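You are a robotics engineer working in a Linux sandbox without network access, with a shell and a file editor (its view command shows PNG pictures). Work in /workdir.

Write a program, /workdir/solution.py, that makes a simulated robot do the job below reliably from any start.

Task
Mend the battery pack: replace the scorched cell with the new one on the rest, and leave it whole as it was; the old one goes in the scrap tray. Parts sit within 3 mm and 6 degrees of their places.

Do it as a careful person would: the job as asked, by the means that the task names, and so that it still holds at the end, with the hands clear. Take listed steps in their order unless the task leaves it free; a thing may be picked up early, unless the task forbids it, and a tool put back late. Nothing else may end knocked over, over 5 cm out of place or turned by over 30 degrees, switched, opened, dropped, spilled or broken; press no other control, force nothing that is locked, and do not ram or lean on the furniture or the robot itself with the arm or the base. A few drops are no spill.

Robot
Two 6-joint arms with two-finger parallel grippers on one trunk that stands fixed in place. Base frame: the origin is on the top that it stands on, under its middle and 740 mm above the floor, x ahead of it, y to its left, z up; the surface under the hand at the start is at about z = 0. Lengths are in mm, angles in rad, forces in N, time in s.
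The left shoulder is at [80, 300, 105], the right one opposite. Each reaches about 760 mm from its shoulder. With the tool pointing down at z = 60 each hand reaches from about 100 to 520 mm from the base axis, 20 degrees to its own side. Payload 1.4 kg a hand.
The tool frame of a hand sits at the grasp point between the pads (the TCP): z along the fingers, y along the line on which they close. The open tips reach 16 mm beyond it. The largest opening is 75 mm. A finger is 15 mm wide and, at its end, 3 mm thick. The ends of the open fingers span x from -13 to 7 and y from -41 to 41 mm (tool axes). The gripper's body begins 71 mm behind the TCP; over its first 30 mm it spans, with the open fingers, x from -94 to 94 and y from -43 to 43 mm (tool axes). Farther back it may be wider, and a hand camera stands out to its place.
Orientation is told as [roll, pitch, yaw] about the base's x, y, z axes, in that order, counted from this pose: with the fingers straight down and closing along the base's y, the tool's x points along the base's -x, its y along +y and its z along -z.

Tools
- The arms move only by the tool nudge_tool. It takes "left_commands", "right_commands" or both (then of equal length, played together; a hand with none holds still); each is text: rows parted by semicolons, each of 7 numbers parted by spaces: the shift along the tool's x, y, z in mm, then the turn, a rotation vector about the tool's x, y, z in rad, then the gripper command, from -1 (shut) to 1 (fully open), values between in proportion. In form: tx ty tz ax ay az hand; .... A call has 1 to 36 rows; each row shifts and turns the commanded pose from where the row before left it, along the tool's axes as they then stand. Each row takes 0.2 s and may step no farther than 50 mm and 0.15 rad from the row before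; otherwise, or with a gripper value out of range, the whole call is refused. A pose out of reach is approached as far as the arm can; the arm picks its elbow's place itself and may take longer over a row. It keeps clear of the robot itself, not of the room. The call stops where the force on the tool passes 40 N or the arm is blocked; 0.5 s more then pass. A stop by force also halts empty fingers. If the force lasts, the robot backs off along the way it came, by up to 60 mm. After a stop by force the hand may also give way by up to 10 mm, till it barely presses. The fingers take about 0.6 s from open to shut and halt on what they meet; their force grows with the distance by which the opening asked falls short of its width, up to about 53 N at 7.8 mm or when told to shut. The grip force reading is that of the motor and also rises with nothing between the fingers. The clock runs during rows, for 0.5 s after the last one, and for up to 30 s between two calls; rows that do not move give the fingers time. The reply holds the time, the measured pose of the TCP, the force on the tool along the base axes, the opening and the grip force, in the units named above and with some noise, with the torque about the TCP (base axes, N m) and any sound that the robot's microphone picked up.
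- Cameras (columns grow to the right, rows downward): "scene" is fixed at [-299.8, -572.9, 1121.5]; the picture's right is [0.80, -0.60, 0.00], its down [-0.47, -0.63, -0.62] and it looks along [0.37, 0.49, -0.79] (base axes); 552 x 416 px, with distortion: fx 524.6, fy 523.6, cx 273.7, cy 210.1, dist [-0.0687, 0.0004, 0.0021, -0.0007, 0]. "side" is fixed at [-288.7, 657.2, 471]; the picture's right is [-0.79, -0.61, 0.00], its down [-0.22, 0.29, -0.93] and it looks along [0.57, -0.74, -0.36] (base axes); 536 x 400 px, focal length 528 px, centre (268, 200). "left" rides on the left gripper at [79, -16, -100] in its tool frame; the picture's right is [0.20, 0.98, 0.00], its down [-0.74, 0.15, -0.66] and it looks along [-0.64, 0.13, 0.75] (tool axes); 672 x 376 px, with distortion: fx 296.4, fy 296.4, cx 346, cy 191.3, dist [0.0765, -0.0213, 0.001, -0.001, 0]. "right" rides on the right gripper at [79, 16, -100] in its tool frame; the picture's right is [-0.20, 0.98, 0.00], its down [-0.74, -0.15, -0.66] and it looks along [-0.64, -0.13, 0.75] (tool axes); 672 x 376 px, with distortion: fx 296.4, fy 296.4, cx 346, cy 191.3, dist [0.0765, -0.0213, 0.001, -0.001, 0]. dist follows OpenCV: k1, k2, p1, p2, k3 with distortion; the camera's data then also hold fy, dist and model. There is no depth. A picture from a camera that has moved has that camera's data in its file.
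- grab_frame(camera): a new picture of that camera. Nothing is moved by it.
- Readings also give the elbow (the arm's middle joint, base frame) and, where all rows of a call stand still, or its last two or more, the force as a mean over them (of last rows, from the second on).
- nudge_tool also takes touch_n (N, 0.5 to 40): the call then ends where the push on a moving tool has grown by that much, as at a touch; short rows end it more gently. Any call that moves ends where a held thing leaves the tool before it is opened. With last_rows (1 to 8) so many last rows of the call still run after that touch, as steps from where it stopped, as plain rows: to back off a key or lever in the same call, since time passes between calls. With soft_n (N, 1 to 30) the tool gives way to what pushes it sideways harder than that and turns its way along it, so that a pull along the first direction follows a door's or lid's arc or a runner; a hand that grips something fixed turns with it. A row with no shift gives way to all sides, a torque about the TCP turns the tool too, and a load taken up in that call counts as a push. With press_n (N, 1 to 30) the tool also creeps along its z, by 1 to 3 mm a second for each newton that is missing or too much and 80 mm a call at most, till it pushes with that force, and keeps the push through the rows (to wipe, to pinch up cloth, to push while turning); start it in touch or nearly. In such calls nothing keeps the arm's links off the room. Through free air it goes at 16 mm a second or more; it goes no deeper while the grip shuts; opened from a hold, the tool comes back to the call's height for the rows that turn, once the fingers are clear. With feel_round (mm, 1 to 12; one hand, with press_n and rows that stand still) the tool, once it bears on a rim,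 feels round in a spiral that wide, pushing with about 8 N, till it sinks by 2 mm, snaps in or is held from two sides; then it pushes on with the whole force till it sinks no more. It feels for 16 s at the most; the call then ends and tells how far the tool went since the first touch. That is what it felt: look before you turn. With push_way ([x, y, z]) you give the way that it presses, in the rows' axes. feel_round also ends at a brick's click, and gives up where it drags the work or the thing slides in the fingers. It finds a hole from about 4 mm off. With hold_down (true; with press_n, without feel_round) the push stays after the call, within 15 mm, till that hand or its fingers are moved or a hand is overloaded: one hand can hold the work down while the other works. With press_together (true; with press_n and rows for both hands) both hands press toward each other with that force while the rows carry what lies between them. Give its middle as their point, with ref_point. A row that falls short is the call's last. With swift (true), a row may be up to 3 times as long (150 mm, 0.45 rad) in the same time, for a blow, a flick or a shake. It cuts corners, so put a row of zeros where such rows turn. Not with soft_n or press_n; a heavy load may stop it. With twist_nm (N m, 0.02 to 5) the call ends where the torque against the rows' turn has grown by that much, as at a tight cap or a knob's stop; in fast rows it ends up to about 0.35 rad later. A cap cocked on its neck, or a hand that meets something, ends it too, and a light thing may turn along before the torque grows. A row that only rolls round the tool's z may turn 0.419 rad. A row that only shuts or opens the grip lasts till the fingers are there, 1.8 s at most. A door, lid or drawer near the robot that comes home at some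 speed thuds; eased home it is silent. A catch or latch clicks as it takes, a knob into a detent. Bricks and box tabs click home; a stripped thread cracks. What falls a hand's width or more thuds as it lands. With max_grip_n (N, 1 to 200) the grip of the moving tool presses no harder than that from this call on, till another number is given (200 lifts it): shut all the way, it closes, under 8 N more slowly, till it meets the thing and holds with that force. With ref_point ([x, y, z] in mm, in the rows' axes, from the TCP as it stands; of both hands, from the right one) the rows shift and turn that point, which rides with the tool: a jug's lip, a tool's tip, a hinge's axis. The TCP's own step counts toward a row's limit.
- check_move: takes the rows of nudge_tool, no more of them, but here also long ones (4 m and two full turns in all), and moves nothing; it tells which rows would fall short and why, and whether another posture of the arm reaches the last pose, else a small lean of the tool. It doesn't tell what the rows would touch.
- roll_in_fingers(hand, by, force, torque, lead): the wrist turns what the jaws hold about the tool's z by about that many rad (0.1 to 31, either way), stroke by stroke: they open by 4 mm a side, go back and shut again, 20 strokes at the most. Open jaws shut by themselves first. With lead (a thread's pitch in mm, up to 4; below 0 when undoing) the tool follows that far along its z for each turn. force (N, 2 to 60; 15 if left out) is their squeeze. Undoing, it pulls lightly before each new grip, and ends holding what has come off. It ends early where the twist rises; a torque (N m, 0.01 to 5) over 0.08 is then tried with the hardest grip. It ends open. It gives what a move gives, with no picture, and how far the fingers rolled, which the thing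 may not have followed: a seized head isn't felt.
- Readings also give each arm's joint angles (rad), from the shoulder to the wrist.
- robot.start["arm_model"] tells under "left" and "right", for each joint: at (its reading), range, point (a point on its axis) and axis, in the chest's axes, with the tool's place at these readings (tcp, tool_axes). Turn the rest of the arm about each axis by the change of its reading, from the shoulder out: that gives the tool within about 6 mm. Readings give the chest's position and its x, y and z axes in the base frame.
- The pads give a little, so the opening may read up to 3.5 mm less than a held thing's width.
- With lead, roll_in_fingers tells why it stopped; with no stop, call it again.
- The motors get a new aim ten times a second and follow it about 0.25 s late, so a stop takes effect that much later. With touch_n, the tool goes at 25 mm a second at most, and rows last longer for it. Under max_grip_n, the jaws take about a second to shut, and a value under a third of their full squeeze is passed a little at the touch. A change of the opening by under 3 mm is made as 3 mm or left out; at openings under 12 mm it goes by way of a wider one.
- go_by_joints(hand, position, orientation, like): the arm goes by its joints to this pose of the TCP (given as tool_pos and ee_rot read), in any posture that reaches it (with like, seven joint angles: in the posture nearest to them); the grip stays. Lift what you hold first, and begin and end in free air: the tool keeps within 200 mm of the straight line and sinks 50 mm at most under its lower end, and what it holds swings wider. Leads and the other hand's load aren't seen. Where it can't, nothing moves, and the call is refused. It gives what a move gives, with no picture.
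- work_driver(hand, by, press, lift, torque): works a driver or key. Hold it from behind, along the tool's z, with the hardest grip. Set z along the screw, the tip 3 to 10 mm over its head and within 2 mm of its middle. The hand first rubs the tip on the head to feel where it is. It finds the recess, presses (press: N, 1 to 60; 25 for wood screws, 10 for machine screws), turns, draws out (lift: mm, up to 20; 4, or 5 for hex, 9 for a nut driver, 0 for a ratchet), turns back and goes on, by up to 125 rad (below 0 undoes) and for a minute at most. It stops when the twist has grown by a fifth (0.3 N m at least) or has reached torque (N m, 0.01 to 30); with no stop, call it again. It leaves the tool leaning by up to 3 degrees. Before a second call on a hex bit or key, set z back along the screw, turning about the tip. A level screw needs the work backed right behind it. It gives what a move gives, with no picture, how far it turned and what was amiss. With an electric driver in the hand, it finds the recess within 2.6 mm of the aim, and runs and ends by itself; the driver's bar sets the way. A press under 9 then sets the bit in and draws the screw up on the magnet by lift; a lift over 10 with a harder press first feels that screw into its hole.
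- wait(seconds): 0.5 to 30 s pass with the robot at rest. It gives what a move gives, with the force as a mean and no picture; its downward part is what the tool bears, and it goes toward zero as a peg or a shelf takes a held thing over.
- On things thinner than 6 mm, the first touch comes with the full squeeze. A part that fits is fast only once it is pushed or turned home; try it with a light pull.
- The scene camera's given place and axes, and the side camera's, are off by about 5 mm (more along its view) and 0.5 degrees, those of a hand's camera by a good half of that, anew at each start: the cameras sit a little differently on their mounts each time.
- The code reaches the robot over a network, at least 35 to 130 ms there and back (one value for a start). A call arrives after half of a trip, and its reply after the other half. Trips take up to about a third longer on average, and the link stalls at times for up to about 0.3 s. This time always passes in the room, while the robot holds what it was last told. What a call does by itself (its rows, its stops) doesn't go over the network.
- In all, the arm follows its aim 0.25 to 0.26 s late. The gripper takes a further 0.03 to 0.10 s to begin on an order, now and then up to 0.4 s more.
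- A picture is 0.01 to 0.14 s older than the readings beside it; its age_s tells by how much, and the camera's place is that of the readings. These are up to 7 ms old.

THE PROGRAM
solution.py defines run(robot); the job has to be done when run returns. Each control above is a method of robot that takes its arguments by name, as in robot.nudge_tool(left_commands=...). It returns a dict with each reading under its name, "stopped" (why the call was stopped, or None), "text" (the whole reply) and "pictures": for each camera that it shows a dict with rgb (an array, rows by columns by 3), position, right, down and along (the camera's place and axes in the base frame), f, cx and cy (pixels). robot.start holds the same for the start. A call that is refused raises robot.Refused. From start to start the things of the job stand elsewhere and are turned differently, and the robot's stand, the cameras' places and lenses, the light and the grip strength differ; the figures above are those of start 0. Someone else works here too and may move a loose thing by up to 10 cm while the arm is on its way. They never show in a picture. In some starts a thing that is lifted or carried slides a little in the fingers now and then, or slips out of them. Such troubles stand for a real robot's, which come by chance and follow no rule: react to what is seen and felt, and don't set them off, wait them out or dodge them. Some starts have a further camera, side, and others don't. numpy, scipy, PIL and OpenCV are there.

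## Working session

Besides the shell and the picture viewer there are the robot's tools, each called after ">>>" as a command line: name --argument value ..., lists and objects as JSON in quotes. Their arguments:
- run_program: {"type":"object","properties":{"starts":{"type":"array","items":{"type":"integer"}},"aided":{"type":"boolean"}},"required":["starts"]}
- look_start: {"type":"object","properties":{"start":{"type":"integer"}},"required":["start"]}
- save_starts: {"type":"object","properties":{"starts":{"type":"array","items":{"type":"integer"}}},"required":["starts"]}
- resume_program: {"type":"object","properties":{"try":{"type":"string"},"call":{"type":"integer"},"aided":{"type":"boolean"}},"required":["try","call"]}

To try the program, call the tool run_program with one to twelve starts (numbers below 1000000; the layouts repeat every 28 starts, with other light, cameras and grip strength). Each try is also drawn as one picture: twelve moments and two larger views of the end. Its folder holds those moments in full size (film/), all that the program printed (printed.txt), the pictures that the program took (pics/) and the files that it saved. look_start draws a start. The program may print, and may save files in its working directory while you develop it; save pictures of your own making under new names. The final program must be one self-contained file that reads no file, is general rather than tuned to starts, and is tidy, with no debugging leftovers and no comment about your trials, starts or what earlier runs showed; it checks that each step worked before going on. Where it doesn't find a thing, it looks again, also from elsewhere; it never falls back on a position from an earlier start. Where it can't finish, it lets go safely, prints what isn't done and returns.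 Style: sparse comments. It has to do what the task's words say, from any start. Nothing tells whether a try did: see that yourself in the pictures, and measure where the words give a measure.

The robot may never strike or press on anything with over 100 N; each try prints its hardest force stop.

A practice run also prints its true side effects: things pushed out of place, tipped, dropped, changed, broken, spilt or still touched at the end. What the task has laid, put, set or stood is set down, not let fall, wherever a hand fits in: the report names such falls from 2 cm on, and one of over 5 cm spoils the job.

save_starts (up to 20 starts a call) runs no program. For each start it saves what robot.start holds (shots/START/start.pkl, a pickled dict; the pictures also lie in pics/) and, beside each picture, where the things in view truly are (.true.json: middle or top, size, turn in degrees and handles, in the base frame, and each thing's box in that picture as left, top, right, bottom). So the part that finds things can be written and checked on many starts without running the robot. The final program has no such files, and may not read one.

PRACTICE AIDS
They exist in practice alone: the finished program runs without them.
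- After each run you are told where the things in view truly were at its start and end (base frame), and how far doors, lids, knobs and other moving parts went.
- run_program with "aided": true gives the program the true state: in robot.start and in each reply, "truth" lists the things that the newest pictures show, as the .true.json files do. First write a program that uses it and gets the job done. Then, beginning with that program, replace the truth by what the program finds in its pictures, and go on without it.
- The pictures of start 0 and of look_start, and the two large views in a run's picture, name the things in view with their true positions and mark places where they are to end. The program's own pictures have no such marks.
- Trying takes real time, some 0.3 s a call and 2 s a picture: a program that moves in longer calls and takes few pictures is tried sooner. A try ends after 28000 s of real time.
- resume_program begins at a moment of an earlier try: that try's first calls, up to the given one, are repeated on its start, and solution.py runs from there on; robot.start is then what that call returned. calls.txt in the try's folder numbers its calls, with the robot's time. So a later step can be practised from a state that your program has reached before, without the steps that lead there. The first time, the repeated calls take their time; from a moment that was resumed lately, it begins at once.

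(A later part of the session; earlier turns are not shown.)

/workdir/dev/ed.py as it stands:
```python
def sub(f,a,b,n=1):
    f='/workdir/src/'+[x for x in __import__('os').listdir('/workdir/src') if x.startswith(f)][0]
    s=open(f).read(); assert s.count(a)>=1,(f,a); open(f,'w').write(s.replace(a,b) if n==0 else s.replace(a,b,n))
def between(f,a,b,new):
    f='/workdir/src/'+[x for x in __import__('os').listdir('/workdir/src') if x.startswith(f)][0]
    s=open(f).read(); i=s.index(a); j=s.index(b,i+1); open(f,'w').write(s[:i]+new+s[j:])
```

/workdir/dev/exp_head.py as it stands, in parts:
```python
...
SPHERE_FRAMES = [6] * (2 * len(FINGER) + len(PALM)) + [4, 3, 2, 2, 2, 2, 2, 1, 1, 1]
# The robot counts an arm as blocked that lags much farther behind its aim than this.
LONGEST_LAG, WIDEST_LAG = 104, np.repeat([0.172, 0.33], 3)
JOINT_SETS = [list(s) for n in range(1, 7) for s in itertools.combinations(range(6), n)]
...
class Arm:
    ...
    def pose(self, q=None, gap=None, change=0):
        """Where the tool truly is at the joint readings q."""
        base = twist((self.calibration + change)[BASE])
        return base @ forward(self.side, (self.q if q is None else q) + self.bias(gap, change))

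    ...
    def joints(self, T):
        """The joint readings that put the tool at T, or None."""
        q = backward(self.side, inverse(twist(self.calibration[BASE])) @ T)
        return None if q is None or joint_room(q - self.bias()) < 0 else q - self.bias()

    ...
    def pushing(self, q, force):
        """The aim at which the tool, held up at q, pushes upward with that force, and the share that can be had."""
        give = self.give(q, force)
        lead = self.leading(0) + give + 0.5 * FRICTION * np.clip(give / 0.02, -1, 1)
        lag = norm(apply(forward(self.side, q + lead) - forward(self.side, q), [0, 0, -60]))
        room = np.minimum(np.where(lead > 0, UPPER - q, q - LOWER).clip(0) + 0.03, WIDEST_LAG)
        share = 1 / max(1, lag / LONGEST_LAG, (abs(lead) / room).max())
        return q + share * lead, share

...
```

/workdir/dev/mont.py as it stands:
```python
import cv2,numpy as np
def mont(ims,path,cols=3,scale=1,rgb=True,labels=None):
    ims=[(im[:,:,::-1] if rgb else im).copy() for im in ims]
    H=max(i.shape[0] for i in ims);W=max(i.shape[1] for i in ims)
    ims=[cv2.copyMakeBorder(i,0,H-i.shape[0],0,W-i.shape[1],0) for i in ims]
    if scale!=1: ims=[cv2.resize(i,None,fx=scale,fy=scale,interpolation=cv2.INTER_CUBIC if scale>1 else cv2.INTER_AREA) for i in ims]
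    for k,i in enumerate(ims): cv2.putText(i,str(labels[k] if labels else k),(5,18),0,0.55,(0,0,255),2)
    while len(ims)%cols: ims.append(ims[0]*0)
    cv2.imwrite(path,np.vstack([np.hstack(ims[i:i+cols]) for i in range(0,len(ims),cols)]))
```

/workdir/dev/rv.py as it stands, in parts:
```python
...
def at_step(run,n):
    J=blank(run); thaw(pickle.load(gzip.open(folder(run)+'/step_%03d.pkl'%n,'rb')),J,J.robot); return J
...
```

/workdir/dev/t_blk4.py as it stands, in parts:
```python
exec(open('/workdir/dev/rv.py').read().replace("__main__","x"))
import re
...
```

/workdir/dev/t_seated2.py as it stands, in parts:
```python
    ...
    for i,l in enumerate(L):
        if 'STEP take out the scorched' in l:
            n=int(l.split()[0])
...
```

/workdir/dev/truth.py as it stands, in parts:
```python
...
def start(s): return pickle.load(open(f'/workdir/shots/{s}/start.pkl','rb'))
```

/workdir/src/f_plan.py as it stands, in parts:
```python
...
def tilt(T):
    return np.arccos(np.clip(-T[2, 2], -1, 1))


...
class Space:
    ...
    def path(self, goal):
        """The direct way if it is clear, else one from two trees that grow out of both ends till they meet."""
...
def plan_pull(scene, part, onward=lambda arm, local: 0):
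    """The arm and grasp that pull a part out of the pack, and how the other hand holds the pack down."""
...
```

```bash
cd /workdir && sed -n 1,330p src/g_task.py
```

```text
# ---------------------------------------------------------------- the job

SURVEY = [(-0.15, 1.95), (0.25, 1.0), (0, -1.0), (0.1, -1.9)]
WORTH_MOVING, MISSES_IN_A_ROW, MISSES_IN_ALL = 1.0, 10, 40
LID_TRIES = [(0, 0.3), (0, 0.3), (0, 1.4), (0, -0.8), (1.2, 0.3), (-1.2, 0.3)]
CELL_SPANS = np.linspace((-20, 27, -31), (20, 31, -27), 8).T
TRAY_SEATS = [(0, shift(z=13) @ turn(Z, angle)) for angle in np.arange(12) * np.pi / 6]


class Job:
    def __init__(self, robot):
        self.robot = robot
        self.arms = left, right = [Arm(robot, 'left', 1), Arm(robot, 'right', -1)]
        left.other, right.other = right, left
        self.scene = Scene(self.arms)
        self.done, self.origin, self.benches, self.misses = set(), None, [], 0

    # Looking

    def look(self, arm, wanted=(), pictures=None):
        view = View((pictures or self.robot.grab_frame(camera=arm.name)['pictures'])[arm.name], arm)
        self.scene.observe(view, [self.scene.root(part) for part in wanted])
        return view

    def confirm(self, arm, part):
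        view, root = self.look(arm, [part]), self.scene.root(part)
        if root.seen is not view:
            root.seen = None
            raise Setback('the %s is not where it was' % root.name)

    def survey(self, wanted, pictures=None):
        """Looks all over the table from above."""
        scene = self.scene
        first = [scene.shell] * (scene.shell in wanted)
        views = [self.look(arm, first, pictures) for arm in self.arms if pictures]
        for arm in self.arms:
            self.go_home(arm)
        for arm in self.arms:
            for wrist in SURVEY:
                arm.follow([mirrored(arm, np.r_[-0.65, -0.25, -0.27, 1.48, wrist])], 40)
                views.append(self.look(arm, first))
            self.go_home(arm)
        for view in views:
            scene.age(view.arm, view.q)
            for part in wanted:
                if part is not scene.shell:
                    scene.track(view, part, part.seen is None)
            scene.chart(view)

    def view_of(self, point, eyes, sides=()):
        """Looks at a point from a place other than those of the earlier looks."""
        cost, *plan = plan_view(self.scene, point, eyes, sides)
        if cost > UNFIT:
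            raise Setback('there is no place to look from')
        arm, q = plan
        self.go_home(arm.other)
        self.travel(arm, q)
        eyes.append((arm.pose() @ arm.mount)[:3, 3])
        return arm

    def find(self, part):
        part, eyes = self.scene.root(part), []
        while part.seen is None and part.local is not None and len(eyes) < 3:
            point = self.scene.pose(part)[:3, 3]
            if plan_view(self.scene, point, eyes)[0] > UNFIT:
                break
            self.look(self.view_of(point, eyes), [part])
        if part.seen is None:
            self.survey([part])
        if part.seen is None:
            raise Setback('the %s is not to be seen' % part.name)

    def looks_across(self, part):
        """Looks at a part in the pack from one side and then from the other; tells each time whether it showed."""
        pose, eyes, sides = self.scene.pose(part), [], (-1, 1)
        for _ in range(2):
            yield self.look(self.view_of(pose[:3, 3], eyes, sides), [part]) is part.seen
            sides = [-np.sign(self.scene.pose(self.scene.shell)[:3, 1] @ (eyes[0] - pose[:3, 3]))]

    def inspect(self):
        """Tells which bay holds the scorched cell, and which way each cell points."""
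        scene, eyes = self.scene, []
        sums = np.zeros((len(BAYS), 3, 2))
        scene.put(scene.contents, scene.shell, shift(), SEATED)
        self.find(scene.shell)
        for x in (0, 70, -70, 0):
            view = self.look(self.view_of(apply(scene.pose(scene.shell), [x, 0, 12]), eyes, (-1, 1)), [scene.shell])
            facing = offset(scene.pose(scene.shell) @ BAYS[0], scene.camera(view))[1:3]
            y, z = 8.5 * facing / norm(facing)
            for i, bay in enumerate(BAYS):
                sums[i] += [view.greenness(scene.patch(view, bay[0, 3] + span, (y - 3, y, y + 3), 12 + z))
                            for span in CELL_SPANS]
            middles, fronts, backs = (sums[..., 1] / (sums[..., 0] + 0.01)).T
            ways = backs - fronts
            if sums[..., 0].min() > 0.5 and (middles < 0.3).sum() == 1 and abs(ways).min() > 0.25:
                for cell, i in zip([scene.old] + scene.cells, np.argsort(middles)):
                    cell.seat = BAYS[i] @ turn(Z, np.pi * (ways[i] < 0))
                    scene.put(cell, scene.shell, cell.seat, SEATED * [4, 1, 1, 1, 1, 1])
                scene.new.seat, scene.contents.parent, scene.contents.local = scene.old.seat, None, None
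                return scene.track(view, scene.shell, True)
        scene.shell.seen = None
        raise Setback('the scorched cell was not made out')

    # Moving

    def travel(self, arm, q):
        if q is None:
            raise Setback('a pose is out of reach')
        arm.follow(Space(self.scene, arm, max(arm.width, arm.opening)).path(q), 25 if self.scene.load(arm) else 38)

    def go_home(self, arm):
        if not arm.in_step:
            arm.reset_aim()
        if abs(arm.q - mirrored(arm, HOME)).max() > 0.1:
            arm.opening = 0
            self.travel(arm, mirrored(arm, HOME))

    def over(self, arm, T, height):
        """A load comes and goes straight up and down, an empty hand along its fingers."""
        return (raised if self.scene.load(arm) else backed)(T, height)

    def rise(self, arm, height=HOVER, leave=raised):
        goals = (leave(arm.pose(), height * share) for share in (1, 0.8, 0.6, 0.4))
        arm.line(next((goal for goal in goals if arm.joints(goal) is not None), arm.pose()), 12, free=False)

    def hover(self, arm, part, tool, height=HOVER):
        """Brings the tool over its pose in the part's frame, following the part by sight."""
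        scene = self.scene
        scene.target = arm, scene.pose(part) @ tool
        high = arm.joints(self.over(arm, scene.pose(part) @ tool, height + 25))
        higher = self.misses % 2 == 1 or not scene.load(arm)
        extra = 25 * (higher and Space(scene, arm, arm.opening).cost(high) < 2)
        for _ in range(4):
            self.travel(arm, arm.joints(self.over(arm, scene.pose(part) @ tool, height + extra)))
            self.confirm(arm, part)
            goal = scene.pose(part) @ tool
            if Space(scene, arm, arm.width, scene.shell, True, part).work(goal, exits=()) > UNFIT:
                raise Setback('the %s has to be reached another way' % part.name)
            error = offset(self.over(arm, goal, height + extra), arm.pose())
            if norm(error[:3]) < 12 and norm(error[3:]) < 0.1:
                return
        raise Setback('the hand did not come to rest over the %s' % part.name)

    def descend(self, arm, part, tool, height, tolerance):
        for first in (True, False):
            before = self.over(arm, self.scene.pose(part) @ tool, height)
            arm.line(before, 12)
            if self.look(arm, [part]) is self.scene.root(part).seen or not first:
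                break
            arm.line(self.over(arm, self.scene.pose(part) @ tool, HOVER), 12)
            self.confirm(arm, part)
        goal = self.over(arm, self.scene.pose(part) @ tool, height)
        if norm((goal - before)[:3, 3]) > 12:
            raise Setback('the %s has moved' % part.name)
        arm.settle(goal, tolerance)

    # Handling

    def close_on(self, arm, part, tool, opening):
        scene, arm.opening = self.scene, opening
        self.hover(arm, part, tool)
        self.descend(arm, part, tool, 22, 1.2)
        arm.line(scene.pose(part) @ tool, 8)
        arm.settle(scene.pose(part) @ tool, 1.5, tries=3)
        if norm(offset(scene.pose(part) @ tool, arm.pose())[:3]) > (6 if part.round and not part.parent else 4):
            raise Setback('the fingers did not get round the %s' % part.name)
        arm.grip(0)
        if not -4 < arm.width - part.width(tool) < 2:
            arm.held_width = 0
            raise Setback('the fingers missed the %s' % part.name)
        scene.shake(scene.root(part), 1.5)

    def held_as(self, arm, part, grasp, local):
        """Where the part lies in the fingers that have just shut on it."""
        error = offset(arm.pose() @ inverse(grasp), self.scene.pose(part))
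        closing = abs(local[1, :3]).round()
        return local @ twist(error * np.r_[1 - closing, closing])

    def take(self, arm, part, local):
        self.scene.bare |= self.scene.distances(self.scene.family(part)) < 15
        self.scene.put(part, arm, local, IN_HAND)
        arm.weight, part.dropped = part.weight, False

    def release(self, arm, parent, local, spread):
        arm.ease_off()
        self.scene.put(self.scene.load(arm), parent, local, spread)
        arm.let_go()
        self.rise(arm)

    def came_free(self, arm):
        with contextlib.suppress(Setback):
            low = HOVER + 25 - arm.pose()[2, 3]
            if not self.scene.load(arm) and arm.opening == 0 and arm.width > 5:
                arm.let_go()
            if low > 15:
                self.rise(arm, low, raised if self.scene.load(arm) else backed)
            return True

    def withdraw(self):
        """Brings both hands up into free air, a pulling one first."""
        order = sorted(self.arms, key=lambda arm: -arm.force)
        for arm in order:
            with contextlib.suppress(Setback):
                arm.ease_off()
        stuck = [arm for arm in order if not self.came_free(arm)]
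        for arm in stuck:
            with contextlib.suppress(Setback):
                if arm.other not in stuck:
                    self.go_home(arm.other)
            self.came_free(arm)
        for arm in self.arms:
            if not arm.in_step:
                arm.reset_aim()

    def goal_cost(self, arm, part, local, base, seats):
        return min(plan_place(self.scene, arm, part, local, base, seats)[0], RELAY) if seats else 0

    def best_grasp(self, part, pose, base, seats):
        return plan_pick(self.scene, part, pose, lambda arm, local: self.goal_cost(arm, part, local, base, seats))

    def pick(self, part, base=None, seats=()):
        """Takes a loose part, if possible so that it can go straight to one of the seats."""
        self.find(part)
        cost, *plan = self.best_grasp(part, self.scene.pose(part), base, seats)
        if cost > UNFIT and part.round:
            cost, *plan = plan_pick(self.scene, part, self.scene.pose(part), lambda arm, local: 0, far_grasps)
        if cost > UNFIT:
            part.seen = None
            raise Setback('the %s is out of reach' % part.name)
        arm, grasp, local = plan
        self.go_home(arm.other)
        self.close_on(arm, part, grasp, opening_for(part, grasp))
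        self.take(arm, part, self.held_as(arm, part, grasp, local))
        if part is self.scene.shell:
            self.origin = self.origin or (arm, arm.q, part.local)
        self.rise(arm)

    def hold_down(self, arm, part, hold, opening):
        arm.opening = opening
        if opening:
            self.close_on(arm, part, hold, opening)
        else:
            self.hover(arm, part, hold)
            self.descend(arm, part, hold, 12, 1.0)
            arm.line(raised(self.scene.pose(part) @ hold, -2), 6, free=False)
        arm.push(-HARDEST, rows=5)

    def pull_out(self, part, base=None, seats=()):
        """One hand holds the pack down while the other pulls the part out of its seat."""
        scene = self.scene
        self.find(scene.shell)
        if self.misses and part is not scene.new and not any(self.looks_across(part)):
            scene.drop(part)
            raise Setback('the %s has come loose' % part.name)
        cost, *plan = plan_pull(scene, part, lambda arm, local: self.goal_cost(arm, part, local, base, seats) / 6)
        if cost > UNFIT:
            self.done.discard(scene.shell)
            raise Setback('both hands do not fit in at the %s' % part.name)
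        puller, grasp, local, (held, hold, opening) = plan
        holder = puller.other
        self.go_home(puller)
        self.hold_down(holder, held, hold, opening)
        self.close_on(puller, part, grasp, opening_for(part, grasp))
        gap = (holder.pose() - scene.pose(held) @ hold)[:3, 3]
        if norm(gap[:2]) > 13 or gap[2] < -18:
            raise Setback('the holding fingers slid off')
        local, q, start = self.held_as(puller, part, grasp, local), puller.q, puller.pose()
        pressed = holder.pose()[2, 3]
        for force in np.linspace(0, HARDEST, 10)[2:]:
            # As the part comes free, the hand may leap so fast that the robot stops it.
            with contextlib.suppress(Setback):
                puller.push(force, q, 2)
            yielded = max(holder.pose()[2, 3] - pressed, 0)
            lift = puller.pose()[2, 3] - start[2, 3] - 2.2 * yielded
            if lift > 22 or yielded > 4 or not puller.force:
                break
        if puller.emptied() or 10 < lift <= 22:
            scene.drop(part)
            raise Setback('the %s did not come out cleanly' % part.name)
        if lift <= 22:
            scene.tight = True
            self.done.discard(scene.shell)
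            raise Setback('the %s sits too tight' % part.name)
        self.take(puller, part, local)
        with contextlib.suppress(Shortfall):
            puller.line(raised(start, HOVER), 15, free=False)
        self.withdraw()
        scene.shake(scene.shell, 3)
        self.look(holder, [scene.shell])

    def lay_down(self, arm, base, seat):
        """Sets the held part down on the table or in the tray."""
        scene, part = self.scene, self.scene.load(arm)
        if base:
            self.hover(arm, base, seat @ inverse(part.local))
        else:
            scene.target = arm, seat @ inverse(part.local)
            self.travel(arm, arm.joints(raised(seat @ inverse(part.local), HOVER)))
            self.look(arm, [part])
        goal = scene.pose(base) @ seat @ inverse(part.local)
        arm.line(raised(goal, 10), 10)
        arm.settle(raised(goal, 10), 2.5, apply(part.local, part.ends()), 3)
        arm.line(raised(goal, -4), 5, free=False)
        floor = part.lowest(goal @ part.local)
        # A part that could not be seen in the fingers may hang lower than thought.
        if (scene.pose(part) - goal @ part.local)[2, 3] > 13 + (0 if part.seen else 5 * min(self.misses, 2)):
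            scene.bare &= norm(MAP - goal[:3, 3] * [1, 1, 0]) > 30
            raise Setback('something lies under the %s' % part.name)
        self.release(arm, None, raised(part.flat(scene.pose(part)), floor), LAID)
        self.look(arm, [part])

    def park(self, part, base=None, seats=()):
        """Lays the held part on bare table, from where it can go on to one of the seats."""
        scene, arm = self.scene, part.parent
        self.go_home(arm.other)
        space, options = Space(scene, arm, arm.width + 14, alone=True), []
        near = scene.pose(part)
        if seats:
            near = shift(*([330, 0, 0] - near[:3, 3])) @ near
        elif part in scene.clips:
            near = scene.pose(scene.shell) @ shift(2.2 * part.seat[0, 3])
        for cost, spot in free_spots(scene, part, near)[:2000]:
            if len(options) == 40:
                break
            cost += space.work(spot @ inverse(part.local))
            if cost < UNFIT:
                options.append((cost, spot))
        if seats:
            options = [(cost + self.best_grasp(part, spot, base, seats)[0], spot) for cost, spot in options]
        cost, *spot = cheapest(options)
```

```bash
cd /workdir && sed -n 330,640p src/g_task.py
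```

```text
        cost, *spot = cheapest(options)
        if cost > UNFIT:
            raise Setback('there is no room to put the %s down' % part.name)
        self.lay_down(arm, None, *spot)

    def set_down_here(self, part):
        """Lowers the held part till it meets whatever lies below, and lets go."""
        arm, start = part.parent, part.parent.pose()
        for depth in np.arange(10, part.lowest(self.scene.pose(part)) + 20, 10):
            arm.line(raised(start, -depth), 5, free=False)
            if (arm.pose() - start)[2, 3] + depth > 12:
                break
        self.release(arm, None, self.scene.pose(part), ASKEW)

    def fetch(self, part, base, seats):
        """Gets the part into a hand that can take it to a seat, by way of the table if need be."""
        for _ in range(4):
            if base:
                self.find(base)
            if part.parent not in self.arms:
                self.pick(part, base, seats)
            cost, *seat = plan_place(self.scene, part.parent, part, part.local, base, seats)
            if cost < RELAY:
                self.go_home(part.parent.other)
                return part.parent, *seat
            self.park(part, base, seats)
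        raise Setback('no grasp takes the %s to its place' % part.name)

    def move(self, part, seats, base=None):
        arm, seat = self.fetch(part, base, seats)
        self.lay_down(arm, base, seat)

    def lower(self, arm, part, seat, entry, clearance):
        """Lowers the held part so that it is exactly over its seat at the height where it enters."""
        goal = self.scene.pose(self.scene.shell) @ seat @ inverse(part.local)
        q = arm.joints(raised(goal, entry))
        if q is None:
            raise Setback('a pose is out of reach')
        q[1] += clearance / jacobian(arm.side, q)[2, 1]
        arm.line(arm.pose(q), 10)
        arm.settle(arm.pose(q), 0.5, apply(part.local, part.ends()), 8)
        arm.dip(clearance + 4, 4)

    def misfit(self, part, seat):
        """How far the part's ends are from their places in the pack."""
        pose = inverse(self.scene.pose(self.scene.shell) @ seat) @ self.scene.pose(part)
        return apply(pose, part.ends()) - part.ends()

    def press_in(self, arm, part, seat, force):
        scene, arm.sounds = self.scene, ''
        arm.line(scene.pose(scene.shell) @ seat @ inverse(part.local), 4, free=False)
        q = arm.q
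        for share in (0.35, 0.6, 0.8, 1) if force > 10 else (1,):
            if not arm.sounds:
                arm.push(-force * share, q, 2)
        arm.push(-3)
        scene.shake(scene.shell, 1)
        scene.P = scene.loosened(part, SLID / 5, arm.pose())

    # Steps

    def bring_pack(self):
        """Puts the pack where both hands can work on it, unless it lies well enough."""
        pack = self.scene.shell
        if pack.parent is None:
            self.find(pack)
            self.benches = plan_bench(self.scene)
        if pack.parent or self.benches[0][0] > WORTH_MOVING:
            self.move(pack, self.benches)
        self.done.add(pack)

    def take_off_clip(self):
        scene = self.scene
        if scene.shell not in self.done or self.misses > 1:
            self.bring_pack()
        clips = [clip for clip in scene.clips if clip.parent is scene.shell]
        self.pull_out(min(clips, key=lambda clip: plan_pull(scene, clip)[0]))

    def return_pack(self):
        scene, (arm, q, local) = self.scene, self.origin
        spots = [(0, scene.shell.flat(arm.pose(q) @ local))]
        if on_map(scene.distances([scene.tray]), apply(spots[0][1], np.linspace(*scene.shell.ends()))).min() < 20:
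            spots = free_spots(scene, scene.shell, spots[0][1], 3)[:20]
        self.move(scene.shell, spots)
        self.origin = None

    def take_off_lid(self):
        scene, lid = self.scene, self.scene.lid
        self.pick(lid, None, varied(lid, free_spots(scene, lid, scene.pose(lid)), 80, 30))

    def in_tray(self):
        scene = self.scene
        self.find(scene.tray)
        self.find(scene.old)
        return (abs(offset(scene.pose(scene.tray), scene.pose(scene.old))[:3]) < (52, 37, 30)).all()

    def scrap_old_cell(self):
        if self.scene.old.parent or not self.in_tray():
            self.move(self.scene.old, TRAY_SEATS, self.scene.tray)
        self.done.add(self.scene.old)
        self.scene.old.dropped = False

    def check_tray(self):
        scene = self.scene
        scene.tray.seen = scene.old.seen = None
        if not self.in_tray():
            self.done.remove(scene.old)
            raise Setback('the scorched cell is not in the tray')
        self.done.add(scene.tray)

    def insert_new_cell(self):
        scene, cell = self.scene, self.scene.new
        arm, seat = self.fetch(cell, scene.shell, [(0, cell.seat)])
        self.hover(arm, scene.shell, seat @ inverse(cell.local))
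        self.descend(arm, scene.shell, seat @ inverse(cell.local), 22, 2)
        self.lower(arm, cell, seat, 12, 7)
        self.press_in(arm, cell, seat, 30)
        self.release(arm, scene.shell, seat, SEATED)
        self.check_new_cell()

    def check_new_cell(self):
        """Measures the height of the cell's ends."""
        scene, cell = self.scene, self.scene.new
        scene.put(cell, scene.shell, cell.seat, SEATED * [5, 8, 20, 1, 100, 20])
        if sum(self.looks_across(cell)) == 0 or self.misfit(cell, cell.seat)[:, 2].max() > 2:
            raise Setback('the new cell is not home')
        scene.put(cell, scene.shell, cell.seat, SEATED * [4, 1, 2, 1, 10, 1])
        self.done.add(cell)

    def press_new_cell(self):
        """Presses on the higher end of a cell that has not gone home; if that does not help, takes it out again."""
        scene, cell = self.scene, self.scene.new
        if self.misses % 3 == 0:
            return self.pull_out(cell, scene.shell, [(0, cell.seat)])
        place = np.clip(300 * cell.local[2, 0], -15, 15)
        scene.put(cell, scene.shell, cell.seat, SEATED)
        spaces = [Space(scene, arm, 0, scene.shell, alone=True) for arm in self.arms]
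        holds = [hold for _, hold, _ in presses_on(cell, range(-20, 21, 10))]
        cost, arm, hold = cheapest((space.work(scene.pose(cell) @ hold, -FIRM, [backed]) + abs(hold[0, 3] - place) / 8,
                                    space.arm, hold) for space in spaces for hold in holds)
        if cost > UNFIT:
            raise Setback('the new cell is out of reach')
        self.go_home(arm.other)
        self.hold_down(arm, cell, raised(hold, 4), 0)
        self.withdraw()
        self.check_new_cell()

    def close_lid(self):
        scene, lid = self.scene, self.scene.lid
        if lid.dropped:
            self.pick(lid, scene.shell, [(0, lid.seat)])
        arm, seat = self.fetch(lid, scene.shell, [(0, lid.seat)])
        self.hover(arm, scene.shell, plan_aside(scene, arm, seat @ inverse(lid.local)), 0)
        arm.line(raised(scene.pose(scene.shell) @ seat @ inverse(lid.local), 30), 12)
        x, y = LID_TRIES[self.misses % len(LID_TRIES)]
        way = scene.plug.local[1, 1] if scene.plug in scene.known() else (-1) ** self.misses
        self.lower(arm, lid, shift(x, way * y) @ seat, 8, 10)
        # The rim may catch on the connector: it slides off that, or else the clips draw it off.
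        self.press_in(arm, lid, shift(y=-2.5 * way) @ seat, 8)
        self.look(arm, [lid])
        if self.misfit(lid, seat)[:, 2].max() > 4.5:
            raise Setback('the lid did not go on')
        self.release(arm, scene.shell, seat, SEATED)
        self.done.add(lid)

    def stand_up(self, clip):
        """Gives a fallen clip a quarter turn: the hand takes it leaning one way and sets it down leaning the other."""
        scene, pose = self.scene, self.scene.pose(clip)
        if clip.parent is None:
            axis = pose[:3, 1] if pose[2, 2] < -0.7 else np.cross(pose[:3, 2], [0, 0, 1])
            clip.handle = inverse(pose) @ raised(shift(*pose[:3, 3]) @ turn(Z, np.arctan2(-axis[0], axis[1])), 3)
        seats = [(cost / 2 + risk, clip.resting(shift(*spot[:3, 3]) @ turn(Z, angle) @ turn(Y, np.pi / 2 - short)
                                                @ inverse(clip.handle)))
                 for cost, spot in varied(clip, free_spots(scene, clip, pose), 90, 6)
                 for angle in np.arange(12) * np.pi / 6 for short, risk in ((0.15, 0), (0.3, 2.5))]
        self.move(clip, seats)

    def stands(self, clip):
        """Whether the clip is upright, or was so when the hand took it."""
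        if clip.parent:
            return np.allclose(clip.handle, np.eye(4))
        self.find(clip)
        clip.handle = np.eye(4)
        return self.scene.pose(clip)[2, 2] > 0.7

    def retrieve(self, part):
        """Goes on with a part that has slipped on its way out of the pack."""
        scene = self.scene
        self.find(part)
        pose = inverse(scene.pose(scene.shell) @ part.seat) @ scene.pose(part)
        if part is scene.lid:
            self.take_off_lid()
        elif norm(pose[:3, 3] * [1, 1, 0.5]) < 7 and abs(pose[0, 0]) > 0.97:
            scene.put(part, scene.shell, part.seat, SEATED * 3)
            part.dropped = False
        elif part is scene.old:
            self.scrap_old_cell()
        elif self.stands(part):
            self.pick(part)
        else:
            self.stand_up(part)

    def clip_on(self, clip):
        scene, pack = self.scene, self.scene.shell
        # If the first clip keeps failing, the lid may lie askew and is put on afresh.
        if self.misses > 2 and clip.parent and self.done.isdisjoint(scene.clips):
            self.done.remove(scene.lid)
            return scene.drop(scene.lid)
        if not self.stands(clip):
            return self.stand_up(clip)
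        arm, seat = self.fetch(clip, pack, [(0, clip.seat)] + [(4, clip.seat @ turn(Z, np.pi))] * (self.misses > 6))
        self.hover(arm, pack, seat @ inverse(clip.local))
        for x, y in (0, 0), (0, 0), (1.5, 1), (-1.5, -1):
            self.descend(arm, pack, seat @ inverse(clip.local), 30, 3)
            self.lower(arm, clip, shift(x, y) @ seat, 22, 7)
            arm.line(raised(scene.pose(pack) @ shift(x) @ seat @ inverse(clip.local), 4), 6, free=False)
            if self.misfit(clip, seat)[:, 2].mean() < 13:
                self.look(arm, [pack])
                arm.settle(raised(scene.pose(pack) @ shift(x) @ seat @ inverse(clip.local), 3), 0.8)
                self.press_in(arm, clip, shift(x) @ seat, HARDEST)
                if arm.sounds:
                    self.done.add(clip)
                    return self.release(arm, pack, seat, SEATED * 3)
            scene.P = scene.loosened(clip, SLID / 5, arm.pose())
        raise Setback('a clip did not snap home')

    def next_step(self):
        """What is to be done next, in words and as a function; None when all is done."""
        scene = self.scene
        held = next((part for part in scene.parts if part.parent in self.arms), None)
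        if held is scene.lid and scene.new not in self.done or held in scene.clips and scene.lid not in self.done:
            return 'put the %s aside' % held.name, lambda: self.park(held)
        if scene.new not in self.done:
            for part in [scene.lid, scene.old] + scene.clips:
                if part.dropped:
                    return 'take up the fallen %s' % part.name, lambda: self.retrieve(part)
            if any(clip.parent is scene.shell for clip in scene.clips):
                return 'take off a clip', self.take_off_clip
            if scene.lid.parent is scene.shell:
                return 'take off the lid', self.take_off_lid
            if scene.old.seat is None:
                return 'find the scorched cell', self.inspect
            if scene.old.parent is scene.shell:
                return 'take out the scorched cell', lambda: self.pull_out(scene.old, scene.tray, TRAY_SEATS)
            if scene.old not in self.done:
                return 'lay the scorched cell in the tray', self.scrap_old_cell
            if scene.new.parent is scene.shell:
                return 'press the new cell home', self.press_new_cell
            return 'put in the new cell', self.insert_new_cell
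        if scene.lid not in self.done:
            return 'put on the lid', self.close_lid
        for clip in sorted(scene.clips, key=lambda clip: clip is not held):
            if clip not in self.done:
                return 'put on a clip', lambda: self.clip_on(clip)
        if self.origin is not None:
            return 'put the pack back', self.return_pack
        if scene.old not in self.done:
            return 'lay the scorched cell in the tray', self.scrap_old_cell
        if scene.tray not in self.done:
            return 'check the tray', self.check_tray

    def recover(self):
        scene = self.scene
        for arm in self.arms:
            if arm.emptied():
                arm.held_width = arm.weight = 0
                if scene.load(arm):
                    scene.drop(scene.load(arm))
        self.withdraw()
        if scene.shell.local is not None:
            scene.shake(scene.shell, 3)

    def attempt(self, task, action):
        scene = self.scene
        scene.target = None
        try:
            action()
            scene.failed, self.misses = [], 0
        except (Setback, np.linalg.LinAlgError) as setback:
            print('Could not %s this time: %s.' % (task, setback))
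            scene.failed += [scene.target] if scene.target else []
            self.misses += 1
            self.recover()

    def finish(self):
        """Sets down whatever is still held, at worst where it is, and takes both hands away."""
        for arm in self.arms:
            for action in [self.park] * 3 + [self.set_down_here] * 2:
                if part := self.scene.load(arm):
                    self.attempt('set the %s down' % part.name, lambda: action(part))
        for arm in self.arms * 2:
            if not self.scene.load(arm):
                self.attempt('take the %s hand away' % arm.name, lambda: self.go_home(arm))

    def run(self):
        wanted = [self.scene.shell, self.scene.tray, self.scene.new]
        self.attempt('look around', lambda: self.survey(wanted, self.robot.start['pictures']))
        setbacks = 0
        while (step := self.next_step()) and self.misses < MISSES_IN_A_ROW and setbacks < MISSES_IN_ALL:
            self.attempt(*step)
            setbacks += self.misses > 0
        self.finish()
        print('Not done: %s, and all that follows.' % step[0] if step else 'The pack is mended.')


def run(robot):
    Job(robot).run()
```

```bash
cd /workdir && cat dev/rv.py && ls runs | sed 's/_.*//' | sort | uniq -c | tail -22 && cat dev/pulls.py | head -60
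```

```text
# helpers to look into a run
import sys,glob,pickle,os,time
sys.path.insert(0,'/workdir/dev')
for f in sorted(glob.glob('/workdir/src/[a-g]_*.py')): exec(compile(open(f).read(),f,'exec'))
exec(open('/workdir/dev/tail.py').read())
from mont import mont
np.set_printoptions(precision=2,suppress=True,linewidth=200)
def folder(run): return sorted(glob.glob('/workdir/runs/%s*'%run),key=len)[0]
def calls(run): return {n:(k,kw,out) for n,k,kw,out in pickle.load(open(folder(run)+'/calls.pkl','rb'))}
class Fake:
    class Refused(Exception): pass
    def __init__(s,st): s.start=st
def blank(run): R=Fake(pickle.load(open(folder(run)+'/start.pkl','rb'))); return Job(R)
def at_look(run,n):
    J=blank(run); st,name,pic,tr=pickle.load(gzip.open(folder(run)+'/look_%03d.pkl'%n,'rb')); thaw(st,J,J.robot); a=J.arms[name=='right']
    return J,J.scene,View(pic,a),tr
def at_step(run,n):
    J=blank(run); thaw(pickle.load(gzip.open(folder(run)+'/step_%03d.pkl'%n,'rb')),J,J.robot); return J
def ovs(run,ns,cols=2,sc=1): mont([cv2.imread(folder(run)+'/ov_%03d.jpg'%n)[...,::-1] for n in ns],'/workdir/v/a.png',cols,sc)
if __name__=='__main__' and len(sys.argv)>2: ns=eval(sys.argv[2]); ovs(sys.argv[1],ns,2 if len(ns)<=6 else 3,1 if len(ns)<=6 else .7)
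def extra(o): return [l[:330] for l in o['text'].split('\n') if not l.startswith(('left_','right_','chest','t:'))]
def replay(run):
    """aim (as the rows add up from the last known pose) and reading per call"""
    C=calls(run); J=blank(run)
    for n,(k,kw,o) in C.items():
        if k=='nudge_tool' or k=='go_by_joints': yield n,k,kw,o,J.arms[('right_commands' in kw) or kw.get('hand')=='right']
def truth_at(run,n,words=('cell','clip','batt','tray')):
    tr=pickle.load(gzip.open(folder(run)+'/look_%03d.pkl'%n,'rb'))[3] or []
    return [(t['name'],t['centre'],t.get('yaw'),t.get('tilt')) for t in tr if 'centre' in t and any(w in t['name'] for w in words)]
      1 052
      6 053
      3 054
     12 055
      4 056
      1 057
      1 058
     12 059
     12 063
      1 064
      1 065
      1 066
     12 067
     12 068
      1 069
      1 070
      4 071
      1 072
      1 073
      1 074
      1 075
      1 076
import sys,glob,re
for d in sorted(sum([glob.glob('/workdir/runs/%s_start*'%r) for r in sys.argv[1:]],[])):
    try: L=open(d+'/notes.txt').read().split('\n')
    except: continue
    out=[];cur=None;last=None
    for l in L:
        if ' pull_out ' in l: cur=l.split()[3][:2]; last=None
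        m=re.search(r'push \w (\d+) \[.*?\] F \[(.*?)\]',l)
        if cur and m:
            if last is None: peak=0
            last=m[1]; peak=max(peak,-float(m[2].split()[-1]))
        if cur and last and (' withdraw' in l or 'SETBACK' in l): out.append('%s%s/%d%s'%(cur,last,peak,'!'*('tight' in l))); cur=None
    print(d[-11:],' '.join(out))
```

```bash
cd /workdir && cat dev/tail.py && cat dev/check.py && cat dev/pm.py && cat dev/s.sh
```

```text
# ======== debug tail
import gzip, pickle, time, copy, glob, traceback, io
RESUME = None
SLIPS = False
class Spy:
    def __init__(s, robot): s.r = robot; s.start = robot.start; s.Refused = robot.Refused; s.n = 0; s.t = 0; s.log = []; s.truth = None
    def __getattr__(s, k):
        if k.startswith('__') or k == 'r': raise AttributeError(k)
        def call(**kw):
            s.n += 1; out = getattr(s.r, k)(**kw); s.t = out.get('t', s.t)
            if out.get('truth'): s.truth = out['truth']
            if out.get('stopped') or out.get('heard') or 'out of reach' in out['text']: note('  !', k, out.get('stopped'), out.get('heard'), 'REACH' * ('out of reach' in out['text']))
            s.log.append((s.n, k, kw, {a: b for a, b in out.items() if a not in ('pictures',)}))
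            if k == 'grab_frame': s.pic = out['pictures'][kw['camera']]
            return out
        return call
NOTES = []
def note(*a): NOTES.append('%3d %5.1f ' % (SPY.n, SPY.t) + ' '.join(str(x) for x in a))
def freeze(job):
    class P(pickle.Pickler):
        def persistent_id(s, o): return 'robot' if isinstance(o, Spy) else ('view' if isinstance(o, View) else None)
        def reducer_override(s, o):
            return (str, ('CLASS' + o.__name__,)) if False else NotImplemented
    def plain(o, memo):
        if id(o) in memo: return ('ref', memo[id(o)])
        if isinstance(o, (Spy, View)): return ('x', type(o).__name__)
        if isinstance(o, (Job, Scene, Arm, Part)):
            memo[id(o)] = k = len(memo); return ('obj', k, type(o).__name__, {a: plain(b, memo) for a, b in vars(o).items() if a not in ('solids', 'hull', 'rests', 'marks', 'play', 'blur', 'depth', 'handle')})
        if isinstance(o, (list, set, tuple)): return (type(o).__name__, [plain(x, memo) for x in o])
        if isinstance(o, dict): return ('dict', [(plain(a, memo), plain(b, memo)) for a, b in o.items()])
        return ('v', copy.deepcopy(o))
    return plain(job, {})
def thaw(data, job, robot):
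    objs = {}; arms = iter(job.arms); sc = job.scene
    def which(name, d):
        if name == 'Job': return job
        if name == 'Scene': return sc
        if name == 'Arm': return job.arms[d['name'][1] == 'right']
        return next(p for p in sc.parts if p.slot == d['slot'][1])
    def un(t):
        if t[0] == 'ref': return objs[t[1]]
        if t[0] == 'x': return robot if t[1] == 'Spy' else 'view'
        if t[0] == 'obj':
            objs[t[1]] = o = which(t[2], t[3])
            for a, b in t[3].items(): setattr(o, a, un(b))
            return o
        if t[0] in ('list', 'set', 'tuple'): return {'list': list, 'set': set, 'tuple': tuple}[t[0]](un(x) for x in t[1])
        if t[0] == 'dict': return {un(a): un(b) for a, b in t[1]}
        return t[1]
    return un(data)
def overlay(S, v, sc=1.3):
    im = cv2.resize((255 * np.clip(v.rgb / 255., 0, 1) ** 0.7).astype(np.uint8), None, fx=sc, fy=sc, interpolation=cv2.INTER_CUBIC)
    o, p, n, sd = S.edges(v, S.known(), S.zero)
    if len(o):
        pl, s = v.crossings(project(p), n, sd, 4); ok = ((abs(pl) < 1.3) & (s > .2)).any(1)
        for u, k in zip(project(p), ok): cv2.circle(im, tuple(np.round(((u + .5) * sc - .5) * 8).astype(int)), 7, (0, 0, 255) if k else (255, 0, 255), -1, cv2.LINE_AA, 3)
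    return im
def vs_truth(S, truth=None, only=None):
    out = []; truth = [t for t in truth or SPY.truth or [] if 'centre' in t]
    for p, name in [(S.lid, 'battery lid'), (S.clips[0], 'lid clip'), (S.clips[1], 'lid clip'), (S.old, 'scorched cell'), (S.new, 'cell'), (S.cells[0], 'cell')]:
        ts = [t for t in truth if t['name'] == name]
        if p in S.known() and ts and (only is None or p in only):
            T = S.pose(p); t = min(ts, key=lambda t: norm(T[:3, 3] - t['centre']))
            out.append('%s(%.0f,%.0f,%.0f|%.0f)' % (p.name[:3], *(T[:3, 3] - t['centre']), (np.degrees(heading(T)) - t['yaw'] + 90) % 180 - 90))
    return ' '.join(out)
def brief(x):
    if isinstance(x, (Part, Arm)): return x.name
    if isinstance(x, np.ndarray) and x.shape == (4, 4): return 'T(%.0f,%.0f,%.0f|%.0f,t%.0f)' % (*x[:3, 3], np.degrees(heading(x)), min(np.degrees(tilt(x)), 180 - np.degrees(tilt(x))))
    if isinstance(x, (int, float)): return '%.4g' % x
    return '.'
def traced(cls, name, after=None):
    f = getattr(cls, name)
    def g(s, *a, **k):
        if not after: note(name, *map(brief, a))
        out = f(s, *a, **k)
        if after: after(s, out, *a)
        return out
    setattr(cls, name, g)
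def instrument():
    for n in 'survey find inspect hover descend close_on release pick hold_down pull_out lay_down park lower press_in recover withdraw check_new_cell retrieve stand_up check_tray'.split():
        if hasattr(Job, n): traced(Job, n)
    traced(Job, 'misfit', lambda s, out, *a: note('  misfit', out.ravel().round(1)))
    traced(Arm, 'settle', lambda s, out, goal, *a: note('  settle', out, (s.pose() - goal)[:3, 3].round(1), np.degrees(offset(goal, s.pose())[3:]).round(1)))
    traced(Arm, 'push', lambda s, out, f, *a: note('  push', s.name[0], round(f), s.pose()[:3, 3].round(1), 'F', np.round(SPY.log[-1][3][s.name + '_force']), 'other z %.1f' % s.other.pose()[2, 3], np.round(SPY.log[-1][3][s.other.name + '_force'])))
    traced(Arm, 'grip', lambda s, out, o: note('  grip', s.name[0], round(o), s.width))
    look, step, accept = Job.look, Job.next_step, Scene.accept
    Q = []
    def acc(s, view, fitted, P):
        if not any(isinstance(k, Arm) for k in fitted[2]): Q.append('%s %.2f' % ('+'.join(k.name[:4] for k in s.parts if k in fitted[2]), fitted[2].get(None, 0)))
        return accept(s, view, fitted, P)
    def look2(s, arm, wanted=(), pictures=None):
        n = SPY.n + (pictures is None)
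        pictures = pictures or s.robot.grab_frame(camera=arm.name)['pictures']
        pickle.dump((freeze(s), arm.name, pictures[arm.name], SPY.truth), gzip.open('look_%03d.pkl' % n, 'wb', 1))
        S = s.scene; Q.clear(); root = S.root(wanted[0]) if wanted else S.shell; rel = lambda: inverse(arm.pose()) @ S.pose(root) if root.local is not None else np.eye(4)
        before = rel(); t = time.process_time(); v = look(s, arm, wanted, pictures); d = offset(before, rel())
        note('  look', arm.name[0], root.name, 'OK' if root.seen is v else 'MISS', d[:3].round(1), np.degrees(d[3:]).round(1), '; '.join(Q), '%.1fs' % (time.process_time() - t), vs_truth(S, None, [S.load(arm), root] + [S.lid if S.lid.parent is S.shell else S.cells[0]] * (root is S.shell)))
        if S.known():
            im = overlay(S, v); cv2.putText(im, '%d %s %s' % (n, root.name, 'OK' if root.seen is v else 'MISS'), (8, 22), 0, .7, (255, 255, 0), 2); cv2.imwrite('ov_%03d.jpg' % n, im[..., ::-1])
        return v
    def step2(s):
        out = step(s); note('STEP', out and out[0]); pickle.dump(freeze(s), gzip.open('step_%03d.pkl' % SPY.n, 'wb', 1)); return out
    Job.look, Job.next_step, Scene.accept = look2, step2, acc
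    init = Setback.__init__
    Setback.__init__ = lambda s, *a: (note('SETBACK', *a), init(s, *a))[1]
def work(self):
    setbacks = 0
    while (step := self.next_step()) and self.misses < 10 and setbacks < 40:
        self.attempt(*step); setbacks += self.misses > 0
    self.finish(); print('Not done: %s' % step[0] if step else 'The pack is mended.')
Job.work = work
def slip_hook():
    take, seen = Job.take, set()
    def take2(s, arm, part, local):
        take(s, arm, part, local); key = (id(part), s.scene.new in s.done)
        if key not in seen and part is not s.scene.shell:
            seen.add(key); note('LET FALL', part.name)
            if s.scene.pose(part)[2, 3] < 30: arm.line(raised(arm.pose(), 25), 12, free=False)
            arm.opening = min(arm.width + 14, 75); arm.send([], still=3); arm.opening = 0; arm.send([], still=4)
    Job.take = take2
def run(robot):
    global SPY
    if SLIPS: slip_hook()
    np.set_printoptions(precision=2, suppress=True, linewidth=200)
    SPY = Spy(robot); instrument()
    try:
        if RESUME:
            folder, SPY.n = RESUME; SPY.start = pickle.load(open('/workdir/runs/%s/start.pkl' % folder, 'rb'))
            job = Job(SPY); thaw(pickle.load(gzip.open('/workdir/runs/%s/step_%03d.pkl' % RESUME, 'rb')), job, SPY)
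            pickle.dump(SPY.start, open('start.pkl', 'wb')); job.work()
        else:
            pickle.dump(robot.start, open('start.pkl', 'wb')); Job(SPY).run()
    except Exception:
        print(traceback.format_exc()[-900:])
    finally:
        open('notes.txt', 'w').write('\n'.join(NOTES) + '\n'); pickle.dump(SPY.log, open('calls.pkl', 'wb'))
import sys,numpy as np
# per line: start | shell x y yaw | lid x y z yaw | clip | clip | cell | scorched x y | tray x y yaw
for l in sys.stdin:
    if not l.strip(): continue
    p=[[float(v) for v in f.split()] for f in l.split('|')]; sx,sy,sa=p[1]
    def rel(q,o=(sx,sy),a=sa): c,s=np.cos(np.radians(a)),np.sin(np.radians(a)); dx,dy=q[0]-o[0],q[1]-o[1]; return np.array([dx*c+dy*s,-dx*s+dy*c])
    out=[]
    for q,xs,z in zip(p[2:6],([0],[-104,104],[-104,104],[-103.5,-34.5,34.5,103.5]),(15,15,15,12)):
        r=rel(q); out.append('%.1f mm %.0f deg'%(min(np.linalg.norm([r[0]-x,r[1]+6.6,q[2]-z]) for x in xs),abs((q[3]-sa+180)%360-180)))
    print(int(p[0][0]),'lid, clips, cell:',out,'scrap in tray at',rel(p[6],p[7][:2],p[7][2]).round())
import glob,cv2,numpy as np,os,sys
run,a,b=sys.argv[1],int(sys.argv[2]),int(sys.argv[3])
fs=[f for f in sorted(glob.glob('/workdir/runs/%s/pics/*.png'%run)) if a<=int(os.path.basename(f)[:3])<=b]
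ims=[]
for f in fs[:24]:
    im=cv2.resize(cv2.imread(f),(400,224),interpolation=cv2.INTER_AREA); cv2.putText(im,os.path.basename(f)[:-4],(4,16),0,.5,(0,255,255),1); ims.append(im)
while len(ims)%4: ims.append(ims[0]*0)
cv2.imwrite('/workdir/v/a.png',np.vstack([np.hstack(ims[i:i+4]) for i in range(0,len(ims),4)])); print(len(fs))
#!/bin/bash
# s.sh RUN : setbacks per start
for d in /workdir/runs/$1_start*; do echo "== $(basename $d) $(grep -c . $d/notes.txt)"; grep "STEP\|SETBACK" $d/notes.txt | awk '/STEP/{s=$0; next} {sub(/.*STEP /,"",s); print "   " $0 "  [" s "]"}' | sed 's/  */ /g; s/SETBACK //' | head -${2:-8}; grep -h " pop\| snap" $d/notes.txt | awk '{print $1}' | while read n; do grep "^ *$n .* push" $d/notes.txt | awk '{printf "%s ", $5}'; done; echo; done
```

```bash
cd /workdir && cp -r src dev/src_bak12 && python3 - <<'E'
exec(open('/workdir/dev/ed.py').read())
sub('b', """# The robot counts an arm as blocked that lags much farther behind its aim than this.
LONGEST_LAG, WIDEST_LAG = 104, np.repeat([0.172, 0.33], 3)""",
"""# The robot counts an arm as blocked that lags much farther behind its aim than this: pressing, pulling, at a joint.
PRESSING_LAG, PULLING_LAG, WIDEST_LAG = 104, 79, np.repeat([0.172, 0.33], 3)""")
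sub('b', "share = 1 / max(1, lag / LONGEST_LAG, (abs(lead) / room).max())",
"share = 1 / max(1, lag / (PULLING_LAG if force > 0 else PRESSING_LAG), (abs(lead) / room).max())")
E
cat > dev/t_lag.py <<'E'
exec(open('/workdir/dev/rv.py').read().replace("__main__","x"))
import re
def avail(arm,q):
    global PULLING_LAG
    old=PULLING_LAG; PULLING_LAG=79
    f=max(F for F in np.arange(5,45,.5) if arm.pushing(q,F)[1]>.999 or F==5); PULLING_LAG=old; return f
seen=set()
for d in sorted(glob.glob('/workdir/runs/0[4-7]*_start*'),reverse=True):
    if not os.path.exists(d+'/notes.txt') or not os.path.exists(d+'/start.pkl'): continue
    run=os.path.basename(d); lay=int(re.search(r'start(\d+)',run)[1])%28
    if lay in seen: continue
    L=open(d+'/notes.txt').read().split('\n')
    ns=[int(l.split()[0]) for l in L if 'STEP take out the scorched' in l][:1]
    cs=[int(l.split()[0]) for l in L if 'STEP take off a clip' in l][-1:]
    if not ns or not cs: continue
    try: at_step(run,ns[0])
    except Exception as e: continue
    seen.add(lay); out=[]
    for n,kind in ((ns[0],'cell'),(cs[0],'clip')):
        for PULLING_LAG in (104,79):
            J=at_step(run,n); S=J.scene
            part=S.old if kind=='cell' else next(c for c in S.clips if c.parent is S.shell)
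            r=plan_pull(S,part)
            if len(r)==1: out.append('none'); continue
            cost,arm,grasp,local,hold=r; T=S.pose(part)@grasp
            out.append('%s c%4.1f F%4.1f l%2.0f'%(arm.name[0],cost,avail(arm,arm.joints(T)),np.degrees(tilt(T))))
    print('%-15s'%run,' | '.join(out),flush=True)
E
timeout 560 python3 dev/t_lag.py
```

```text
071_start6057   r c 6.4 F24.0 l24 | r c 6.9 F24.0 l24 | r c 5.2 F23.5 l32 | r c 5.7 F25.0 l24
071_start6052   r c10.4 F24.0 l32 | r c10.8 F24.0 l32 | r c 5.2 F25.5 l32 | r c 5.2 F25.5 l32
071_start3041   r c 9.9 F21.5 l32 | r c11.2 F21.5 l32 | r c 4.8 F25.0 l32 | r c 4.8 F25.0 l32
071_start3036   r c19.0 F25.0 l16 | r c19.2 F25.0 l16 | l c 6.3 F23.0 l40 | l c 6.3 F23.0 l40
067_start6045   r c 6.9 F21.0 l24 | r c 8.7 F21.0 l32 | l c 4.9 F32.5 l16 | l c 4.9 F32.5 l16
067_start6041   l c 5.6 F22.5 l24 | l c 6.1 F26.0 l40 | r c 7.4 F44.5 l 8 | r c 7.4 F44.5 l 8
067_start6039   r c 6.5 F18.0 l24 | r c11.1 F18.0 l24 | l c 7.2 F25.0 l32 | l c 7.2 F25.0 l32
067_start6036   r c 7.7 F26.5 l32 | r c 7.7 F26.5 l32 | r c 4.1 F31.5 l24 | r c 4.1 F31.5 l24
067_start6034   l c 6.9 F25.0 l16 | l c 7.2 F25.0 l16 | r c 5.5 F28.0 l40 | r c 5.5 F28.0 l40
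067_start6033   r c10.2 F24.5 l16 | r c10.5 F24.5 l16 | l c 7.0 F24.5 l40 | l c 7.0 F24.5 l40
067_start6028   r c18.4 F26.5 l16 | r c18.4 F26.5 l16 | r c 7.2 F44.0 l 8 | r c 7.2 F44.0 l 8
067_start6027   l c 9.7 F23.0 l40 | l c10.6 F23.0 l40 | r c 4.8 F33.0 l16 | r c 4.8 F33.0 l16
067_start6025   l c17.9 F25.5 l32 | l c17.9 F25.5 l32 | l c13.1 F26.0 l40 | l c13.1 F26.0 l40
067_start6023   l c 6.2 F22.5 l24 | l c 7.3 F27.0 l16 | l c 4.6 F27.0 l24 | l c 4.6 F27.0 l24
067_start6022   r c 6.5 F26.0 l24 | r c 6.5 F26.0 l24 | r c 4.6 F24.0 l40 | r c 4.6 F24.0 l40
063_start5032   l c 7.6 F23.5 l24 | l c 8.0 F23.5 l24 | l c 5.2 F39.5 l 8 | l c 5.2 F39.5 l 8
063_start5022   l c 6.9 F28.0 l16 | l c 6.9 F28.0 l16 | l c 3.7 F25.5 l24 | l c 3.7 F33.5 l16
063_start5018   r c 6.9 F32.5 l16 | r c 6.9 F32.5 l16 | r c 3.5 F28.0 l24 | r c 3.5 F28.0 l24
063_start5013   r c 8.5 F24.0 l24 | r c 8.8 F31.0 l16 | l c 4.4 F25.0 l32 | l c 4.4 F25.0 l32
063_start5012   r c 7.3 F30.5 l16 | r c 7.3 F30.5 l16 | r c 4.3 F35.0 l16 | r c 4.3 F35.0 l16
054_start3014   r c 6.3 F23.5 l24 | r c 7.0 F23.5 l24 | l c 4.3 F27.5 l24 | l c 4.3 F27.5 l24
054_start3007   r c10.3 F21.0 l24 | r c11.9 F21.5 l32 | r c 4.9 F25.0 l32 | r c 4.9 F25.0 l32
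053_start3011   r c 6.3 F28.0 l24 | r c 6.3 F28.0 l24 | r c 3.8 F25.0 l40 | r c 3.8 F25.0 l40
```

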